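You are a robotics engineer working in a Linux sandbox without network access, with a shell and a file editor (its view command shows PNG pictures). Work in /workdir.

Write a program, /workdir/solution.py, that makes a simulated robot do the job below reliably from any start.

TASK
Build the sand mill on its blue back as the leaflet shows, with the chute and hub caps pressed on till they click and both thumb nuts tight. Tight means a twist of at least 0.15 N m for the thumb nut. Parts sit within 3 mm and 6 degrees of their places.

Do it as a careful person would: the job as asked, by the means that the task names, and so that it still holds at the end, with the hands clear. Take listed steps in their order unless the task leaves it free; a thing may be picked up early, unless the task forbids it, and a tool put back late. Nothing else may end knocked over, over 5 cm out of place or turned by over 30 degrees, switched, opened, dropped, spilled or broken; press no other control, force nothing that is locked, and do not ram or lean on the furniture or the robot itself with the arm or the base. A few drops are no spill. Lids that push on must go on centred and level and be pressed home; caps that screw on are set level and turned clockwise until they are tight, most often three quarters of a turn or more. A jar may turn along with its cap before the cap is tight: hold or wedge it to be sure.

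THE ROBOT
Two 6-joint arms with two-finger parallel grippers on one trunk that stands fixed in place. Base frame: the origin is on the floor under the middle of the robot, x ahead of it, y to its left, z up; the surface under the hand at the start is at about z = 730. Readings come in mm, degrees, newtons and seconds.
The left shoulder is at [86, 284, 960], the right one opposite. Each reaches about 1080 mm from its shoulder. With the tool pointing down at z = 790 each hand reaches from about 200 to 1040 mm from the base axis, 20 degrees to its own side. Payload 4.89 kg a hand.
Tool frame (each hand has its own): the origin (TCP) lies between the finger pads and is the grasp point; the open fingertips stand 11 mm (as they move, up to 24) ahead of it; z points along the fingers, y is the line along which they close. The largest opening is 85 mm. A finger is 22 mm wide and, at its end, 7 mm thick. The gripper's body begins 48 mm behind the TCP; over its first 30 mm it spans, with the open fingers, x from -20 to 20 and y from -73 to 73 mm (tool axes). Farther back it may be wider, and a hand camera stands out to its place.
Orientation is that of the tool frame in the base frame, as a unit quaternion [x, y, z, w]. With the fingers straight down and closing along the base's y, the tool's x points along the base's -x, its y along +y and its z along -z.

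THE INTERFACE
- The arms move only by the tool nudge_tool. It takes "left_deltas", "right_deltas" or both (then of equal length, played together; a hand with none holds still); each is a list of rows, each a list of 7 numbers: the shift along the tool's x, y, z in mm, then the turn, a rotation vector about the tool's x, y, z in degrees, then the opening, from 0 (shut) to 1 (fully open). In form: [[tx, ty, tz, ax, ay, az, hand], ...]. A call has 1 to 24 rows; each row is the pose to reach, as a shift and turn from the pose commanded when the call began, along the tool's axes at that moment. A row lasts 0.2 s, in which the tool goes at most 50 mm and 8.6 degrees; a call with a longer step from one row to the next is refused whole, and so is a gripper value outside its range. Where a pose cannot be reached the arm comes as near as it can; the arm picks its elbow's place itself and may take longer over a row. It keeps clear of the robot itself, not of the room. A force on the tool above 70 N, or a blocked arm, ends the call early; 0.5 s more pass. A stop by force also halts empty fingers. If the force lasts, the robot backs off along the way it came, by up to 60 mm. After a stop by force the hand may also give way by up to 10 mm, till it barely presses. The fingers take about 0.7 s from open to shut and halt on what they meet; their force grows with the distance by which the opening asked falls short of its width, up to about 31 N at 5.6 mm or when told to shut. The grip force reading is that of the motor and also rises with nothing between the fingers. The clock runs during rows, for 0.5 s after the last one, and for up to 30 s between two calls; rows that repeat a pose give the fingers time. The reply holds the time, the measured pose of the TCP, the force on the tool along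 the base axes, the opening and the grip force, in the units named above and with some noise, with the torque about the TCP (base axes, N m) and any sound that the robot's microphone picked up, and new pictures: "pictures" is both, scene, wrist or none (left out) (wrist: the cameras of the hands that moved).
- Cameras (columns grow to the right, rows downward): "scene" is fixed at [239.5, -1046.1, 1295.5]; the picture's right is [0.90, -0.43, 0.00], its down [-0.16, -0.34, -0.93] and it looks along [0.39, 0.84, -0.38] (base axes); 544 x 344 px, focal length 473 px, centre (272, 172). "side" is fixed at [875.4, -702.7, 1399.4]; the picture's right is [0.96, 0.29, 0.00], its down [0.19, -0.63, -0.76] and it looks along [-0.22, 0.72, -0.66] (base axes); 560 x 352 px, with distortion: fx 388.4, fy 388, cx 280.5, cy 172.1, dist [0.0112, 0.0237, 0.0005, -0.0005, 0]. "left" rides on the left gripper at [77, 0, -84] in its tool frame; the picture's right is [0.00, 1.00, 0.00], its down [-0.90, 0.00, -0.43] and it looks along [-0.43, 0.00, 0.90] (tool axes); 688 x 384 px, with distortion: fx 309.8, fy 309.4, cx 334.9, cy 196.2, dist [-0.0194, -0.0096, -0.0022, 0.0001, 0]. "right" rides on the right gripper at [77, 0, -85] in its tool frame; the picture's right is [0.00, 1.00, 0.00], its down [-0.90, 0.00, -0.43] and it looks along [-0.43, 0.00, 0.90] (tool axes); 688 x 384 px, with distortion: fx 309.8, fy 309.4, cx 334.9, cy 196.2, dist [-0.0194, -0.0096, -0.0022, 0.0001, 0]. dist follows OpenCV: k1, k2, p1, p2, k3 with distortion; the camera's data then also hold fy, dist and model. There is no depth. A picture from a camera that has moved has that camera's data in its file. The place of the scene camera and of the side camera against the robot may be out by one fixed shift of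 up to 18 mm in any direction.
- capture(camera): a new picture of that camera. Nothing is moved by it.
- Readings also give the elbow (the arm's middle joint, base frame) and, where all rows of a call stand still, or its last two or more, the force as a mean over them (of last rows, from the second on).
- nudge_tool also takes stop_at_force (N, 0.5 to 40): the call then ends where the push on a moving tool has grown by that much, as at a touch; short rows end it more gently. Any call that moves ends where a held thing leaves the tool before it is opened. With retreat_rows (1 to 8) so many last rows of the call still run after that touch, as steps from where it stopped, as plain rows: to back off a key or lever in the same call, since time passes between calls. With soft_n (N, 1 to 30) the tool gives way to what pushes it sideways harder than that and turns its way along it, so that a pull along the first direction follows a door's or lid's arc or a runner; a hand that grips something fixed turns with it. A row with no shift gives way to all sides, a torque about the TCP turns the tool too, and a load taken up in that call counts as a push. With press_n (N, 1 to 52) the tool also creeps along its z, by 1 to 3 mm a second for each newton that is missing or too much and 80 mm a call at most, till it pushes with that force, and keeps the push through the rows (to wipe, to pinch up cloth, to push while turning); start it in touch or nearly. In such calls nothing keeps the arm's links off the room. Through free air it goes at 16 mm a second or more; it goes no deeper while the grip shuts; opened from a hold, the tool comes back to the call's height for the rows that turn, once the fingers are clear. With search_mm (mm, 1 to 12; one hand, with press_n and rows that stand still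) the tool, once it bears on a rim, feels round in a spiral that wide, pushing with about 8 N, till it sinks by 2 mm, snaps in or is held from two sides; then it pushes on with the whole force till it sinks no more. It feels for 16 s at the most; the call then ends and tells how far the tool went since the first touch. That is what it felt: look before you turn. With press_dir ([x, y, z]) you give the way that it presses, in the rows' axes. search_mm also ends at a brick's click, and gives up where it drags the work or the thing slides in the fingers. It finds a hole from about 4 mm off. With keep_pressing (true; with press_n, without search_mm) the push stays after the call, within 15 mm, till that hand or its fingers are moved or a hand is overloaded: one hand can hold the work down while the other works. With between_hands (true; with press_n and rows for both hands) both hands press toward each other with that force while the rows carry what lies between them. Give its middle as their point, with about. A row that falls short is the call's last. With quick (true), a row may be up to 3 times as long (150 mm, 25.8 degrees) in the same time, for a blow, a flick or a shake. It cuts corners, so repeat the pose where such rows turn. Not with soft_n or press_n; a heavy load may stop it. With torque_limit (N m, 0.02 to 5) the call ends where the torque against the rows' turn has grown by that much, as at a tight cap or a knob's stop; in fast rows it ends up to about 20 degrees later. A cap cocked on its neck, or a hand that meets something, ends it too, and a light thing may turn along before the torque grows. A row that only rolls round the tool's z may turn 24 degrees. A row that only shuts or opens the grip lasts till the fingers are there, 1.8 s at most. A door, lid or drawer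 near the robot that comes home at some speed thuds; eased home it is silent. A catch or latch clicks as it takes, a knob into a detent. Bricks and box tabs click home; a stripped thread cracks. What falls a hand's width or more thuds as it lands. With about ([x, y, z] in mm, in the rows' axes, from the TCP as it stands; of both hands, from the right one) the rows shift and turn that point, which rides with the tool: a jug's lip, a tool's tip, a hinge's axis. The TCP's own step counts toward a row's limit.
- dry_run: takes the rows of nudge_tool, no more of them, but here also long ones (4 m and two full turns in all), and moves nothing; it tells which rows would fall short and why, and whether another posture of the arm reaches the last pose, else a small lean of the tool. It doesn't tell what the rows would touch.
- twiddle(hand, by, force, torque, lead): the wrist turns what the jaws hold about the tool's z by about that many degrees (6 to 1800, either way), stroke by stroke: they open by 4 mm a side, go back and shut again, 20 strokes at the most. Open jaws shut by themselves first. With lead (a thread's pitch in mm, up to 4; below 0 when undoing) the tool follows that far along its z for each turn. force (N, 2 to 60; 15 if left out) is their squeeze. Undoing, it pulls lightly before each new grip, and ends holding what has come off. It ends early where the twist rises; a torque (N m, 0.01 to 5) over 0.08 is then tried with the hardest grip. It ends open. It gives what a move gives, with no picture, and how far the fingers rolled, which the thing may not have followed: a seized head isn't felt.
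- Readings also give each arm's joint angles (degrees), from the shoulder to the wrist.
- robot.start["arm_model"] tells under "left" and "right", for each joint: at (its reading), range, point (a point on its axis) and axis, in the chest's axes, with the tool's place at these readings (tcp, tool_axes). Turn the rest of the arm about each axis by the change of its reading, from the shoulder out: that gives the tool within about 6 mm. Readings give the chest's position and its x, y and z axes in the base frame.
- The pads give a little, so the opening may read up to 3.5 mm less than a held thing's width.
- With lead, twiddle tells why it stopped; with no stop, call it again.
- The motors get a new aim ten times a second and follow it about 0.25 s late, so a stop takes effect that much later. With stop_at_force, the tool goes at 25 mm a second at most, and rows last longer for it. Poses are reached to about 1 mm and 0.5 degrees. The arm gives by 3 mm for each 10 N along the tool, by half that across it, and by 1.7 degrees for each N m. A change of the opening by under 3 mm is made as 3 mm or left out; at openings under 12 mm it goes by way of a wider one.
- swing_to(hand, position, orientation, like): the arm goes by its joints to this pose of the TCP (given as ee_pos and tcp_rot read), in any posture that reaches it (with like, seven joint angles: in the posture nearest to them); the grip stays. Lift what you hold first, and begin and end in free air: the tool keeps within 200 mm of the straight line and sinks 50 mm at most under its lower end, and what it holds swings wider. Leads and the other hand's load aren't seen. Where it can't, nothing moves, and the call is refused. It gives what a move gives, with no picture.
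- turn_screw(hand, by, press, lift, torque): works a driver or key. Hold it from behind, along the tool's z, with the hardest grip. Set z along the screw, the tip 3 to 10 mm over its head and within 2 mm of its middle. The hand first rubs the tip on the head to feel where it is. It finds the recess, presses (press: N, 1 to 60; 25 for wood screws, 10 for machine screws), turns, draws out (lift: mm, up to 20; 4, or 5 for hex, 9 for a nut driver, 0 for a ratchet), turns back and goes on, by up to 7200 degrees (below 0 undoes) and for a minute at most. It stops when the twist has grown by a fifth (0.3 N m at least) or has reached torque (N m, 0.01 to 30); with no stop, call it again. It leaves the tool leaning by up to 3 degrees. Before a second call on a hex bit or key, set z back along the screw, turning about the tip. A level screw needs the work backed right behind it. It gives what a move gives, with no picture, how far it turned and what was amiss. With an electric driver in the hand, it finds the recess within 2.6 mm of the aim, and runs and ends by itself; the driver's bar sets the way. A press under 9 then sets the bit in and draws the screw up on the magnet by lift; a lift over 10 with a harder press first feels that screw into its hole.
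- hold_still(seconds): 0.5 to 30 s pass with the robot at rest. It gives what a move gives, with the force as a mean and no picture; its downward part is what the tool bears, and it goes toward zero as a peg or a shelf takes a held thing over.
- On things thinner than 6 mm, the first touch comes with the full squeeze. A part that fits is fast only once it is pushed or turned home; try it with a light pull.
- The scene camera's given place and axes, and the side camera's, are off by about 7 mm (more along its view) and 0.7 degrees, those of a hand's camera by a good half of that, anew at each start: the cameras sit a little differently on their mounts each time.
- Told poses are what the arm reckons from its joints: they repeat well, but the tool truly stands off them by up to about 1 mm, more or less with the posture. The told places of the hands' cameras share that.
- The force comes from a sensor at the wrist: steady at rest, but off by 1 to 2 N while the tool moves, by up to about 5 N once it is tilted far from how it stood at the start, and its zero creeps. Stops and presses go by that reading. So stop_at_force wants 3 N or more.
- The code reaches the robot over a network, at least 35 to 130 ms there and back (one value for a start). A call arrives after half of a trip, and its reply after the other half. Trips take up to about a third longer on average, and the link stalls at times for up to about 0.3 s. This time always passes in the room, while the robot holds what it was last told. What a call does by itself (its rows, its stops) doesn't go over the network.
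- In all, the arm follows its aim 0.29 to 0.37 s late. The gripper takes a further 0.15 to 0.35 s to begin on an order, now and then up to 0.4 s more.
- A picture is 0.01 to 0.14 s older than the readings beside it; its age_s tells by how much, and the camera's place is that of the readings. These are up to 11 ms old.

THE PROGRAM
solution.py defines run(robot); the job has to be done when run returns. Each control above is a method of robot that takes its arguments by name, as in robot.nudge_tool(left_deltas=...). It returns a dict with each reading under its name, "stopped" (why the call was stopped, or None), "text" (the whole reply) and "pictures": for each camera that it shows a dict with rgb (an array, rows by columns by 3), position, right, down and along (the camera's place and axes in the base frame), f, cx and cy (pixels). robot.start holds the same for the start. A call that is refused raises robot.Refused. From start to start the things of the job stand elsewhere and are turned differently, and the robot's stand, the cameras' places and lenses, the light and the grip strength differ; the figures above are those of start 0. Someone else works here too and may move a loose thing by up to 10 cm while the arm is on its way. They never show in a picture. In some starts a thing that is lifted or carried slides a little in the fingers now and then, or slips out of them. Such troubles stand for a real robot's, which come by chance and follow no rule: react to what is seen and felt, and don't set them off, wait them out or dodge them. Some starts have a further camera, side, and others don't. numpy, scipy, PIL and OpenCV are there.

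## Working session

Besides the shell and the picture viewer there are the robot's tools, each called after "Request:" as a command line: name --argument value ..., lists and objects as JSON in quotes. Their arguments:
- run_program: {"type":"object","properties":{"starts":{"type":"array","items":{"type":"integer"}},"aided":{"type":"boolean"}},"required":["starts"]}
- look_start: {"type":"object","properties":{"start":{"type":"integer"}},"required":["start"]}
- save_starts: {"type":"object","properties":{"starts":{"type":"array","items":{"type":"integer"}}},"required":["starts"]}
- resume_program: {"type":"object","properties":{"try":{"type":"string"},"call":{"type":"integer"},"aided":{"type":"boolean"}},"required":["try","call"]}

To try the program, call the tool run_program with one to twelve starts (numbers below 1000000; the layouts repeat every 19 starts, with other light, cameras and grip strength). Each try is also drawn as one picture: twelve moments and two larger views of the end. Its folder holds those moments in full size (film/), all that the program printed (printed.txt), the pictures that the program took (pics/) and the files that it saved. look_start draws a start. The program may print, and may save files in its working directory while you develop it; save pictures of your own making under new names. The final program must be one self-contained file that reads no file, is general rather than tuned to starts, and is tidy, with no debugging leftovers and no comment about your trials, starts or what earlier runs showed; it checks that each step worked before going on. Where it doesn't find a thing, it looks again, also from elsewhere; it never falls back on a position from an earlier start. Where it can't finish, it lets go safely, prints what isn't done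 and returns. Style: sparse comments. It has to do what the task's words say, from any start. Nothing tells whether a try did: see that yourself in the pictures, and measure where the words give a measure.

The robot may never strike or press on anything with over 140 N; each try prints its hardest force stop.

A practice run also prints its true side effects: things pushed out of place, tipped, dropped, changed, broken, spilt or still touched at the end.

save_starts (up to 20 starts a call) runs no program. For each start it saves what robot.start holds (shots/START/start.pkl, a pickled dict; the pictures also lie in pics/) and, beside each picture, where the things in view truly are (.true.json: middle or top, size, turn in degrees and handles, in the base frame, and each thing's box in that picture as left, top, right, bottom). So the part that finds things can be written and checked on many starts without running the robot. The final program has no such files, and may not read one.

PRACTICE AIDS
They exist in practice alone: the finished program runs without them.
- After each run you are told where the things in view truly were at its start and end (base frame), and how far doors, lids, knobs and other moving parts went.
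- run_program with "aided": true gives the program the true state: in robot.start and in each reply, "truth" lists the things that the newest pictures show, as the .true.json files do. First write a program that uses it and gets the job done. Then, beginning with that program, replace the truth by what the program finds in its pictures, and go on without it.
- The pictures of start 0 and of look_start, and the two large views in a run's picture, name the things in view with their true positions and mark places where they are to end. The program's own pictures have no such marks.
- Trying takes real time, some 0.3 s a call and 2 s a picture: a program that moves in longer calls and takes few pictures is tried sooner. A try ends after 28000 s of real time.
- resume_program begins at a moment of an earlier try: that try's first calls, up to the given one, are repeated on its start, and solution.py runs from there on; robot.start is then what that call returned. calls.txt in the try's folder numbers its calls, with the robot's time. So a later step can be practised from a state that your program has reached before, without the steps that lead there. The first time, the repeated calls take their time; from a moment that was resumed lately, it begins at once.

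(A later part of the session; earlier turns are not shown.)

```bash
cd /workdir && awk '$1>=329 && $1<=352' runs/016_start61/calls_dev.txt | cut -c1-250; grep "press 8\|tighten\|STEP 1[12]" runs/016_start61/dev.txt | tail -12 | cut -c1-130; cat tab.txt | cut -c1-150 | head -22
```

```text
329 t567.6 r 16r [  0.   0.   0.  -0.  -0. -30.   0.] {'press_n': 8, 'torque_limit': 0.09} -> [684.3, 123.3, 812.6] F[-1.4, -1.2, 7.4] T[0.0, 0.09, 0.03] w25.9 j6 164.9 
330 t568.8 r 2r [-0.   0.  -3.8 -0.   0.   0.   0. ]  -> [683.9, 122.9, 812.6] F[-0.3, -0.7, 2.9] T[0.09, 0.03, 0.01] w25.9 j6 164.9 
331 t570.8 r 3r [0.  0.  0.  0.  0.  0.  0.4]  -> [683.8, 122.8, 811.7] F[0.3, -0.1, 0.4] T[0.01, 0.05, 0.01] w38.0 j6 164.9 
332 t574.8 r 16r [ 0.   0.   0.   0.   0.  30.1  0.4]  -> [683.9, 122.8, 811.9] F[0.7, -0.2, -0.2] T[0.03, 0.11, 0.0] w38.0 j6 -165.0 
333 t576.2 r 3r [-0.1 -0.1 -1.3  0.   0.  -0.1  0.4] {'stop_at_force': 5} -> [683.3, 123.5, 813.6] F[0.4, -0.4, -0.2] T[0.06, 0.05, 0.0] w38.0 j6 -164.9 
334 t578.2 r 3r [0. 0. 0. 0. 0. 0. 0.]  -> [683.3, 123.5, 813.7] F[0.4, -0.1, -0.2] T[0.05, 0.06, 0.02] w25.6 j6 -164.9 
335 t582.5 r 16r [  0.   0.   0.  -0.  -0. -30.   0.] {'press_n': 8, 'torque_limit': 0.09} -> [683.6, 123.5, 812.4] F[-1.3, -1.3, 7.2] T[0.0, 0.13, 0.03] w25.6 j6 165.0 
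336 t583.7 r 2r [-0.   0.  -3.7 -0.   0.   0.   0. ]  -> [683.7, 123.6, 812.4] F[0.2, -0.3, 2.5] T[0.03, 0.07, 0.0] w25.6 j6 165.0 
337 t585.5 r 3r [0.  0.  0.  0.  0.  0.  0.4]  -> [683.9, 123.7, 811.5] F[0.0, -0.1, -0.1] T[0.02, 0.02, 0.01] w38.3 j6 165.0 
338 t589.5 r 16r [ 0.   0.   0.   0.   0.  30.   0.4]  -> [683.6, 123.2, 811.5] F[0.1, -0.2, -0.3] T[0.02, 0.03, 0.0] w38.3 j6 -165.2 
339 t590.9 r 3r [-0.   0.1 -1.6  0.  -0.   0.   0.4] {'stop_at_force': 5} -> [683.2, 123.0, 813.6] F[0.2, -0.3, -0.4] T[0.03, 0.02, 0.0] w38.3 j6 -165.1 
340 t593.1 r 3r [0. 0. 0. 0. 0. 0. 0.]  -> [683.2, 123.0, 813.7] F[0.1, -0.3, -0.2] T[0.06, 0.01, -0.02] w25.2 j6 -165.1 
341 t598.7 r 18r [  0.    0.    0.   -0.    0.  141.4   0. ] {'press_n': 8, 'torque_limit': 0.09} -> [684.5, 123.8, 813.0] F[0.4, 0.0, 8.8] T[0.14, 0.05, 0.02] w25.2 j6 -23.6 
342 t603.1 r 18r [  0.5   0.2  -0.4   0.    0.3 141.5   0. ] {'press_n': 8, 'torque_limit': 0.09} -> [683.4, 122.6, 812.3] F[-0.6, -3.0, 8.9] T[0.02, 0.12, 0.02] w25.2 j6 117.7 
343 t605.3 r 7r [ 0.6  0.1 -1.5  0.1 -0.  47.4  0. ] {'press_n': 8, 'torque_limit': 0.09} -> [682.9, 123.4, 812.2] F[-1.5, -1.1, 7.5] T[0.03, 0.08, 0.02] w25.2 j6 165.2 
344 t606.5 r 2r [ 0.   0.  -3.9  0.  -0.   0.   0. ]  -> [683.0, 123.5, 812.2] F[-0.1, -0.6, 2.7] T[0.09, 0.01, 0.03] w25.2 j6 165.2 
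345 t608.3 r 3r [0.  0.  0.  0.  0.  0.  0.4]  -> [683.0, 123.6, 811.4] F[0.4, -0.3, -0.1] T[0.04, 0.07, 0.0] w38.3 j6 165.2 
346 t612.3 r 16r [ 0.   0.   0.   0.   0.  29.8  0.4]  -> [683.1, 123.6, 811.7] F[0.6, -0.4, -0.2] T[0.05, 0.08, 0.0] w38.3 j6 -164.7 
347 t613.7 r 3r [ 0.3  0.3 -1.8 -0.1 -0.   0.   0.4] {'stop_at_force': 5} -> [683.3, 123.5, 813.5] F[0.4, -0.5, -0.2] T[0.06, 0.06, 0.0] w38.3 j6 -164.6 
348 t615.7 r 3r [0. 0. 0. 0. 0. 0. 0.]  -> [683.3, 123.5, 813.5] F[0.5, -0.3, 0.0] T[0.04, 0.06, -0.01] w25.6 j6 -164.6 
349 t620.5 r 18r [  0.    0.    0.   -0.    0.  141.4   0. ] {'press_n': 8, 'torque_limit': 0.09} -> [684.2, 123.9, 812.9] F[0.0, 0.4, 7.6] T[0.02, -0.02, 0.0] w25.6 j6 -23.3 
350 t622.8 r 18r [  0.5   0.1  -0.5   0.2   0.1 141.4   0. ] {'press_n': 8, 'torque_limit': 0.09} -> [683.9, 123.5, 812.5] F[0.2, -0.4, 1.0] T[0.09, 0.0, -0.11] w25.2 j6 27.0 stopped in row 8 (right hand): the torque grew by the amount asked; the com
351 t624.4 r 4r [ 0.  0.  0. -0. -0.  5.  0.] {'press_n': 11} -> [684.1, 123.6, 812.3] F[-1.8, -1.8, 11.3] T[-0.06, 0.09, 0.06] w25.2 j6 31.4 
[350 t623 r969]   press 8 330 -> z812.5 j6 27.0 F[ 0.2 -0.4  1. ] Tz -0.11 w25.2 stopped in row 8 (right hand): the torque grew by
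[377 t657 r1101]   press 8 330 -> z813.8 j6 -158.0 F[ 0.  -0.5  1.1] Tz -0.1 w25.9 stopped in row 3 (right hand): the torque grew 
[388 t670 r1162] STEP 11 nut yellow
[411 t707 r1219] tighten nut[742.9 -60.3 787.9  33.5]
[418 t723 r1262]   press 8 330 -> z813.2 j6 164.9 F[-1.8 -1.   7.9] Tz 0.02 w26.5 
[424 t738 r1308]   press 8 330 -> z812.9 j6 164.9 F[-1.8 -1.1  9.7] Tz 0.02 w26.5 
[430 t754 r1353]   press 8 330 -> z813.4 j6 165.0 F[-1.2 -0.9  7.9] Tz 0.02 w25.9 
[436 t770 r1403]   press 8 330 -> z812.5 j6 165.0 F[-1.4 -1.1  8. ] Tz 0.02 w25.6 
[444 t792 r1515]   press 8 330 -> z812.3 j6 164.9 F[ 0.3 -1.9  7.7] Tz 0.02 w25.2 
[452 t814 r1611]   press 8 330 -> z812.4 j6 165.0 F[0.7 1.  7.5] Tz 0.03 w25.6 
[459 t833 r1691]   press 8 330 -> z812.2 j6 25.9 F[ 0.5 -0.5  0.7] Tz -0.11 w25.9 stopped in row 7 (right hand): the torque grew b
[486 t864 r1914] STEP 12 cap purple
START 0 [654.1, 395.2, 1038.0] [725.6, -300.9, 973.9] ['scene', 'right', 'left', 'side'] (384, 688, 3) 309.8 [-0.0, -0.0, 960.1]
    cross bar [748.0, -209.0, 748.0] [67.0, 218.0, 12.0] -88.0 2 [741.0, 755.0] {}
    green paddle wheel [770.0, 302.0, 749.0] [52.0, 52.0, 30.0] -159.0 0 [734.0, 764.0] {}
    hub cap [689.0, 257.0, 740.0] [22.0, 22.0, 12.0] -56.0 0 [734.0, 746.0] {}
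    hub cap [770.0, 368.0, 740.0] [22.0, 22.0, 12.0] 41.0 0 [734.0, 746.0] {}
    hub cap [789.0, 214.0, 740.0] [22.0, 22.0, 12.0] 76.0 0 [734.0, 746.0] {}
    mill foot [764.0, -327.0, 754.0] [112.0, 21.0, 41.0] -88.0 0 [734.0, 775.0] {}
    red paddle wheel [866.0, 279.0, 749.0] [52.0, 52.0, 30.0] 28.0 0 [734.0, 764.0] {}
    sand chute [702.0, -367.0, 751.0] [22.0, 33.0, 34.0] -88.0 0 [734.0, 768.0] {}
    sand hopper [980.0, -258.0, 750.0] [76.0, 50.0, 41.0] -105.0 0 [730.0, 771.0] {}
    sand mill back [760.0, 83.0, 762.0] [120.0, 240.0, 64.0] -91.0 0 [730.0, 794.0] {}
    steel axle [677.0, 289.0, 760.0] [6.0, 6.0, 52.0] -90.0 0 [734.0, 786.0] {}
    steel axle [677.0, 339.0, 760.0] [6.0, 6.0, 52.0] -90.0 0 [734.0, 786.0] {}
    steel axle [677.0, 389.0, 760.0] [6.0, 6.0, 52.0] -90.0 0 [734.0, 786.0] {}
    thumb nut [657.0, -358.0, 741.0] [26.0, 25.0, 15.0] -88.0 0 [734.0, 749.0] {}
    thumb nut [699.0, -279.0, 741.0] [26.0, 25.0, 15.0] -121.0 0 [734.0, 749.0] {}
    yellow paddle wheel [850.0, 390.0, 749.0] [52.0, 52.0, 30.0] -73.0 0 [734.0, 764.0] {}
START 1 [545.0, 274.1, 1031.6] [548.0, -116.7, 1021.9] ['scene', 'right', 'left', 'side'] (384, 688, 3) 309.8 [-0.1, 0.0, 960.1]
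    cross bar [761.0, -145.0, 748.0] [67.0, 218.0, 12.0] -73.0 2 [741.0, 755.0] {}
    green paddle wheel [841.0, 365.0, 749.0] [52.0, 52.0, 30.0] -179.0 0 [734.0, 764.0] {}
    hub cap [717.0, 291.0, 740.0] [22.0, 22.0, 12.0] 81.0 0 [734.0, 746.0] {}
    hub cap [766.0, 439.0, 740.0] [22.0, 22.0, 12.0] 136.0 0 [734.0, 746.0] {}
```

```bash
cd /workdir && wc -l src/*.py tools/*.py && cat tools/mk.sh && cat tools/ed.py && cat src/10_geom.py src/20_parts.py
```

```text
   230 src/10_geom.py
   155 src/20_parts.py
   182 src/30_fit.py
   203 src/35_find.py
   214 src/50_arm.py
   172 src/60_bench.py
   135 src/70_plan.py
   570 src/80_job.py
    40 tools/ba.py
    34 tools/base.py
    27 tools/cam.py
    10 tools/crop.py
    53 tools/data.py
   145 tools/dev.py
    84 tools/dimfit.py
     5 tools/ed.py
    91 tools/exp2.py
   160 tools/exp3.py
    35 tools/explore1.py
    18 tools/fingfit.py
    11 tools/logger.py
    33 tools/m3.py
    38 tools/m4.py
    22 tools/m5.py
    39 tools/m6.py
    47 tools/models_dev.py
    27 tools/reach.py
    13 tools/rect.py
    11 tools/sheet.py
    16 tools/show.py
    12 tools/tab.py
    22 tools/track.py
  2854 total
#!/bin/bash
# mk.sh extra files... -> solution.py
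cd /workdir; cat src/*.py "$@" > solution.py; python3 -m py_compile solution.py
def sub(f,a,b,n=1):
    s=open(f).read(); assert s.count(a)>=1,(f,a); open(f,'w').write(s.replace(a,b) if n==0 else s.replace(a,b,n))
def between(f,a,b,new):
    s=open(f).read(); i=s.index(a); j=s.index(b,i) if b else len(s); open(f,'w').write(s[:i]+new+s[j:])
G,P,F,S,A,B,L,J=['/workdir/src/'+n+'.py' for n in '10_geom 20_parts 30_fit 35_find 50_arm 60_bench 70_plan 80_job'.split()]
"""Builds the sand mill on its blue back, in the order of the leaflet."""
import contextlib
import functools
import itertools

import cv2
import numpy as np
from scipy.spatial import cKDTree
from scipy.spatial.transform import Rotation

HANDS = ('left', 'right')
UP = np.array([0., 0., 1.])
TABLE = 730.


# Geometry: poses are 4 x 4 matrices, lengths are mm, angles are degrees.

def frame(p=(0, 0, 0), R=np.eye(3)):
    T = np.eye(4)
    T[:3, :3], T[:3, 3] = R, p
    return T


def turn(x=0., y=0., z=0.):
    return frame(R=Rotation.from_rotvec([x, y, z], degrees=True).as_matrix())


def shift(x=0., y=0., z=0.):
    return frame((x, y, z))


def flat(x, y, z, yaw=0.):
    return shift(x, y, z) @ turn(z=yaw)


def twist(v):
    return shift(*v[:3]) @ turn(*v[3:])


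def untwist(T):
    return np.r_[T[:3, 3], Rotation.from_matrix(T[:3, :3]).as_rotvec(degrees=True)]


def inv(T):
    return frame(-T[:3, :3].T @ T[:3, 3], T[:3, :3].T)


def carry(T, points):
    return np.asarray(points, float) @ T[:3, :3].T + T[:3, 3]


def yaw_of(T):
    return np.degrees(np.arctan2(T[1, 0] - T[0, 1], T[0, 0] + T[1, 1]))


def tilt_of(T):
    return np.degrees(np.arccos(np.clip(T[2, 2], -1, 1)))


def bearing(v):
    return np.degrees(np.arctan2(v[1], v[0]))


def wrap(angle, period=360.):
    return (angle + period / 2) % period - period / 2


def norm(v):
    return np.linalg.norm(v, axis=-1)


def unit(v):
    return v / np.maximum(norm(v), 1e-9)[..., None]


def ring(n, start=0., end=360.):
    a = np.radians(start + (end - start) * (np.arange(n) + .5) / n)
    return np.c_[np.cos(a), np.sin(a)]


def at_height(xy, z):
    return np.c_[xy, np.broadcast_to(z, len(xy))]


class Prism:
    """A convex upright solid. `edges` names those that show: top, bottom, sides."""

    def __init__(self, outline, z0, z1, edges='tbs', radius=None, bore=None):
        self.outline = np.array(outline, float)
        self.z0, self.z1, self.edges, self.radius, self.bore = z0, z1, edges, radius, bore
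        self.middle = self.outline.mean(0)
        along = unit(np.roll(self.outline, -1, 0) - self.outline)
        normals = np.c_[along[:, 1], -along[:, 0]]
        if normals[0] @ (self.outline[0] - self.middle) < 0:
            normals = -normals
        self.normals = np.vstack([at_height(normals, 0), UP, -UP])
        self.limits = np.r_[(normals * self.outline).sum(1), z1, -z0]
        self.corners = np.vstack([at_height(self.outline, z0), at_height(self.outline, z1)])
        self.centre = self.corners.mean(0)
        self.size = norm(self.corners - self.centre).max()

    def gap(self, points):
        return (points @ self.normals.T - self.limits).max(1)

    def blocks(self, points, eye, margin):
        """Whether the solid, grown by margin, lies between each point and the eye."""
        room = self.limits + margin - points @ self.normals.T
        rate = (eye - points) @ self.normals.T
        t = room / np.where(abs(rate) < 1e-9, 1e-9, rate)
        leave = np.where(rate > -1e-9, t, 1).min(1)
        return np.where(rate > -1e-9, 0, t).max(1) < np.minimum(leave, 1)

    def rim(self, spacing):
        """Points round the outline, with tangents and outward normals."""
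        if self.radius:
            out = ring(max(12, int(2 * np.pi * self.radius / spacing)))
            return self.middle + self.radius * out, np.c_[-out[:, 1], out[:, 0]], out
        rows = []
        for a, b, out in zip(self.outline, np.roll(self.outline, -1, 0), self.normals):
            n = max(1, int(norm(b - a) / spacing - .37))
            rows += [[*(a + (b - a) * (i + 1) / (n + 1)), *unit(b - a), *out[:2]] for i in range(n)]
        return np.hsplit(np.array(rows), 3)

    def skin(self, spacing):
        xy = np.vstack([self.rim(spacing)[0], self.outline[:0 if self.radius else None]])
        heights = np.linspace(self.z0, self.z1, int((self.z1 - self.z0) / spacing / 1.5) + 2)
        return np.vstack([at_height(xy, z) for z in heights])


def cylinder(x, y, r, z0, z1, edges='tbs', bore=None):
    return Prism(np.array([x, y]) + r * ring(20), z0, z1, edges, r, bore)


def box(x0, x1, y0, y1, z0, z1, edges='tbs'):
    return Prism([(x0, y0), (x1, y0), (x1, y1), (x0, y1)], z0, z1, edges)


def beam(a, b, width, z0, z1, edges='tbs', trim=0.):
    a, b = np.array(a, float), np.array(b, float)
    along = unit(b - a)
    side = np.array([-along[1], along[0]]) * width / 2
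    a, b = a + trim * along, b - trim * along
    return Prism([a - side, b - side, b + side, a + side], z0, z1, edges)


class Shape:
    """A thing made of prisms, with points sampled along its edges."""

    def __init__(self, solids, spacing=1.5):
        self.solids = solids
        fixed, rounded = [], [np.zeros((0, 4))]
        for s in solids:
            xy, along, out = s.rim(spacing)
            for key, z, inward in (('t', s.z1, -.3), ('b', s.z0, .3)):
                if key in s.edges:
                    fixed.append(np.c_[at_height(xy, z), at_height(along, 0),
                                       at_height(xy + .4 * out, z + inward)])
            if s.bore:
                out = ring(16)
                points = at_height(s.middle + s.bore * out, s.z1)
                fixed.append(np.c_[points, -out[:, 1], out[:, 0], np.zeros(16), points + UP])
            n = int((s.z1 - s.z0) / spacing - .37)
            if 's' not in s.edges or n < 2:
                continue
            zs = np.linspace(s.z0, s.z1, n + 2)[1:-1]
            if s.radius:
                rounded.append(np.c_[np.tile(s.middle, (n, 1)), zs, np.full(n, s.radius)])
                continue
            sides = s.normals[:-2]
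            for corner, a, b in zip(s.outline, sides, np.roll(sides, 1, 0)):
                if a @ b < .85:
                    points = at_height(np.tile(corner, (n, 1)), zs)
                    fixed.append(np.c_[points, np.tile(UP, (n, 1)), points + .4 * (a + b)])
        fixed = np.vstack(fixed or [np.zeros((0, 9))])
        self.points, self.tangents = fixed[:, :3], fixed[:, 3:6]
        self.rounded = np.vstack(rounded)
        self.bare = np.r_[self.gap(fixed[:, 6:]) > 0, np.ones(2 * len(self.rounded), bool)]
        self.corners = np.vstack([s.corners for s in solids])
        self.low, self.high = self.corners.min(0), self.corners.max(0)
        self.centre = (self.low + self.high) / 2
        self.size = norm(self.corners - self.centre).max()
        self.splits = np.cumsum([len(s.corners) for s in solids])[:-1]
        self.skin = np.vstack([s.skin(2 * spacing) for s in solids])

    def gap(self, points):
        return np.min([s.gap(points) for s in self.solids], 0)

    def edges(self, eye):
        """Edge points and their directions, with the cylinders' outlines as seen from the eye."""
        axis, r = self.rounded[:, :3], self.rounded[:, 3:]
        to_eye = eye[:2] - axis[:, :2]
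        ahead = unit(to_eye)
        k = np.minimum(r / norm(to_eye)[:, None], 1)
        side = np.c_[-ahead[:, 1], ahead[:, 0]] * np.sqrt(1 - k * k)
        outlines = [axis + at_height(r * (k * ahead + sign * side), 0) for sign in (1, -1)]
        return (np.vstack([self.points, *outlines]),
                np.vstack([self.tangents, np.tile(UP, (2 * len(axis), 1))]))

    def hides(self, points, eye, margin):
        hidden = np.zeros(len(points), bool)
        rays = unit(points - eye)
        if not (norm(np.cross(rays, self.centre - eye)) < self.size + abs(margin)).any():
            return hidden
        for s in self.solids:
            near = np.flatnonzero(~hidden & (norm(np.cross(rays, s.centre - eye)) < s.size + abs(margin)))
            if len(near):
                hidden[near] = s.blocks(points[near], eye, margin)
        return hidden


class Body:
    """A shape at a pose, in the base frame or, if a hand is named, in that hand's tool frame.

    It rides along with its `base`, if it has one."""

    def __init__(self, shape, pose, hand=None):
        self.shape, self.local, self.hand, self.base = shape, pose, hand, None

    @property
    def pose(self):
        return self.base.pose @ self.local if self.base else self.local

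    @pose.setter
    def pose(self, pose):
        self.local = inv(self.base.pose) @ pose if self.base else pose

    @property
    def centre(self):
        return carry(self.pose, self.shape.centre)


# The kit. Each part's frame is at its underside and is turned like the back's when it is built in.

POSTS = [(-31, 88), (-31, -106)]
PINS = [(31, 88), (31, -106)]
BOSSES = [(12, 38), (-14, -14), (12, -66)]
PEG = (-36, 44)
PLATE, BOSS_TOP, PEG_TOP, PIN_TOP, POST_TOP, SLEEVE_TOP, AXLE_TOP = 5, 13, 17, 35, 64, 46, 57
BAR_THICK, COLLAR, TRAY_FLOOR, SOCKET_TOP, SOCKET_PITCH, RAILS = 5.3, 11.6, 4, 11.6, 50, 8
BAR_TOP = SLEEVE_TOP + BAR_THICK
KNOTS = [POSTS[0], *BOSSES, POSTS[1]]


def back_shape():
    corner = np.array([38.35, 107.7]) + 12 * ring(7, -4, 97)
    outline = [(-59.9, -120), (59.9, -120), *corner, *(corner * [-1, 1])[::-1]]
    return Shape([Prism(outline, .8, PLATE), box(-39.6, -32.4, 40.3, 47.5, PLATE, PEG_TOP)]
                 + [cylinder(x, y, 7.6, PLATE, BOSS_TOP, bore=3.05) for x, y in BOSSES]
                 + [cylinder(x, y, 2.85, PLATE, PIN_TOP - 2, 'bs') for x, y in PINS]
                 + [cylinder(x, y, 2.85, PLATE, POST_TOP - 2, 'bs') for x, y in POSTS])


def wheel_shape():
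    solids = [cylinder(0, 0, 25.9, 0, 2.5), cylinder(0, 0, 6.9, 2.5, 29.7, 't', 3.3)]
    for angle in range(0, 360, 60):
        a, b, c, d = carry(turn(z=angle), [(6, 0, 0), (19.1, 0, 0), (18.5, -.2, 0), (24.3, 4.8, 0)])[:, :2]
        solids += [beam(a, b, 2.3, 2.5, 27.6, 'tb'), beam(c, d, 2.3, 2.5, 27.6)]
    return Shape(solids)


def bar_shape():
    solids = [cylinder(x, y, 11.9, 0, BAR_THICK + .1, bore=3.9) for x, y in POSTS]
    for x, y in BOSSES:
        solids += [cylinder(x, y, 12, 0, BAR_THICK), cylinder(x, y, 6.3, BAR_THICK, COLLAR, bore=3.95)]
    for a, b in zip(KNOTS, KNOTS[1:]):
        solids += [beam(a, b, 14.9, 0, BAR_THICK, 'tb'), beam(a, b, 11.8, BAR_THICK, 10.5, trim=17.2)]
    return Shape(solids)


def tray_outline(radius):
    middles = [(116.5, 126.5), (-116.5, 126.5), (-116.5, -126.5), (116.5, -126.5)]
    return np.vstack([m + radius * ring(3, 90 * i - 22.5, 90 * i + 112.5) for i, m in enumerate(middles)])


SLEEVES = [cylinder(x, 0, 6.9, 0, 40.6, bore=3.5) for x in (-31, 31)]
SHAPES = {
    'back': back_shape(),
    'axle': Shape([cylinder(0, 0, 2.85, 1.1, 50.4, 'bs'), cylinder(0, 0, 1.75, 0, 51.5, 't')], 1),
    'socket': Shape([cylinder(0, 0, 8.8, 0, SOCKET_TOP)]),
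    'stand': Shape([cylinder(0, 0, 8.8, 0, SOCKET_TOP), cylinder(0, 0, 2.85, SOCKET_TOP, 51.5, 'ts')]),
    'tray': Shape([Prism(tray_outline(13), 0, 14, 'tb'), Prism(tray_outline(8.5), 0, 14, '')], 2.5),
    'leaflet': Shape([box(-1, 1, -210, 210, 0, 297)], 6),
    'chute': Shape([box(-7.8, 7.8, -7.8, 7.8, 0, 33.7), beam((5.25, -6.4), (13, -23.7), 2.7, 0, 33.7)], 1.2),
    'wheel': wheel_shape(),
    'hopper': Shape([Prism([(-8, -16), (8, -16), (35.9, 33.9), (-35.9, 33.9)], 0, 40.6),
                     box(-26, 26, -2, 2, 0, 40.6, 'tb'), *SLEEVES]),
    'foot': Shape([box(-55.7, 55.7, -13.9, -9.2, 0, 40.5), *SLEEVES,
                   *[box(x - 3, x + 3, -11, -5, 0, 40.5, 'tb') for x in (-31, 31)]]),
    'bar': bar_shape(),
    'nut': Shape([cylinder(0, 0, 12.1, 0, 14.9, 't', 3.2), cylinder(0, 0, 12.3, 0, 13, 'bs')], 1.2),
    'cap': Shape([cylinder(0, 0, 10.9, 0, 10.5)], 1.2),
}
PERIOD = {'tray': 180, 'wheel': 60, 'nut': 15, 'cap': 15, 'axle': 15}
STEPS = ([('axle', None, shift(*boss, PLATE)) for boss in BOSSES]
         + [('chute', 'pink', shift(*PEG, PLATE))]
         + [('wheel', colour, shift(*boss, BOSS_TOP)) for colour, boss in zip(('red', 'yellow', 'green'), BOSSES)]
         + [('hopper', 'orange', shift(0, POSTS[0][1], PLATE)), ('foot', 'teal', shift(0, POSTS[1][1], PLATE)),
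            ('bar', 'white', shift(z=SLEEVE_TOP))]
         + [('nut', 'yellow', shift(*post, BAR_TOP)) for post in POSTS]
         + [('cap', 'purple', shift(*boss, BAR_TOP)) for boss in BOSSES])

# How high over its seat each part first meets what it goes on.
ENTRY = {'axle': BOSS_TOP - PLATE, 'chute': PEG_TOP - PLATE, 'wheel': AXLE_TOP - BOSS_TOP, 'hopper': POST_TOP - PLATE,
         'foot': POST_TOP - PLATE, 'bar': POST_TOP - SLEEVE_TOP, 'nut': POST_TOP - BAR_TOP, 'cap': COLLAR - BAR_THICK}
# How high over its seat a part may stand once it has gone on, before it is pressed or screwed down.
STANDOFF = {'chute': 4, 'nut': 9, 'cap': 4}
# How far a part may sit off its seat: three shifts, three turns.
PLAY = {'axle': (.2, .2, .3, .5, .5, 0), 'chute': (.3, .3, .5, .5, .5, 1), 'hopper': (.4, .4, .3, .3, .3, .5),
        'foot': (.4, .4, .3, .3, .3, .5), 'bar': (.6, .6, 1, .3, 2, .4), 'nut': (.3, .3, 2, 0, 0, 0),
        'cap': (.7, .7, 1, 0, 0, 0)}


class Thing(Body):
    """`home` is where it was taken from; once it is built in, `seat` is its pose on the back."""

    def __init__(self, kind, colour, pose=np.eye(4)):
        super().__init__(SHAPES[kind], pose)
        self.kind, self.colour, self.home, self.seat = kind, colour, None, None


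# The hand.

DOWN = turn(y=180)


def fingertip(opening):
    """How far the fingertips stand ahead of the TCP."""
    return np.sqrt(57.15 ** 2 - (opening / 2 - 5.4) ** 2) - 32.3


def fingers(opening):
    tip, solids = fingertip(opening), []
    for half, inner, outer, start, end in ((11.2, 0, 7.5, 0, 38), (9, 7, 14, 9, 45), (13, 0, 16, 37, 60),
                                           (18, 10, 32, 43, 80)):
        for side in (1, -1):
            y = sorted((side * (opening / 2 + inner), side * (opening / 2 + outer)))
            solids.append(box(-half, half, *y, tip - end, tip - start, ''))
    return Shape(solids, 20)


@functools.lru_cache(None)
def whole_hand(opening):
    return Shape(fingers(opening).solids + [box(-20, 20, -73, 73, -78, -48, ''), box(-45, 45, -45, 45, -240, -78, ''),
                                            box(45, 105, -25, 25, -115, -58, '')], 20)


class Hold:
    """How a part is gripped: its width, the opening to come with, and places (x, y, z, yaw) for the fingertips."""

    def __init__(self, width, opening, places):
        self.width, self.opening, self.places = width, opening, places


@functools.lru_cache(None)
def grips(kind):
    """The tool's poses on a part, each with a cost for lying off the best place."""
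    hold, found = HOLDS[kind], []
    leans = (0, 10, -10, 20, -20, 30, -30, 45, -45, 60, -60)
    for place, lean, aside, short in itertools.product(hold.places, leans, (0, 4, -4), (0, 2)):
        pose = flat(*place) @ shift(z=5) @ turn(y=lean) @ DOWN @ shift(aside, 0, 5 - short - fingertip(hold.width))
        if whole_hand(hold.opening).gap(carry(inv(pose), SHAPES[kind].skin[::3])).min() > 1:
            found.append((abs(aside) + 2 * short, pose))
    return found


def round_places(x, y, z, step=15, first=0):
    return [(x, y, z, yaw) for yaw in np.arange(first, first + 360, step)]


def rib_places():
    for a, b in np.array([KNOTS[1:3], KNOTS[2:4]]):
        yield from round_places(*(a + b) / 2, 0, 180, bearing(b - a))


HOLDS = {
    'back': Hold(15.5, 32, round_places(*BOSSES[1], PLATE + 1.5, 30)),
    'axle': Hold(6, 22, round_places(0, 0, 30)),
    'chute': Hold(16, 30, round_places(0, 4, 16, 180, 90)),
    'wheel': Hold(51, 63, round_places(0, 0, 12, 60, 101.2)),
    'hopper': Hold(76, 85, round_places(0, 0, 20, 180, 90)),
    'foot': Hold(4.8, 20, round_places(0, -11.55, 22, 180)),
    'bar': Hold(14.8, 30, list(rib_places())),
    'nut': Hold(25.5, 38, round_places(0, 0, 3)),
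    'cap': Hold(21.6, 31, round_places(0, 0, 5.7)),
}
```

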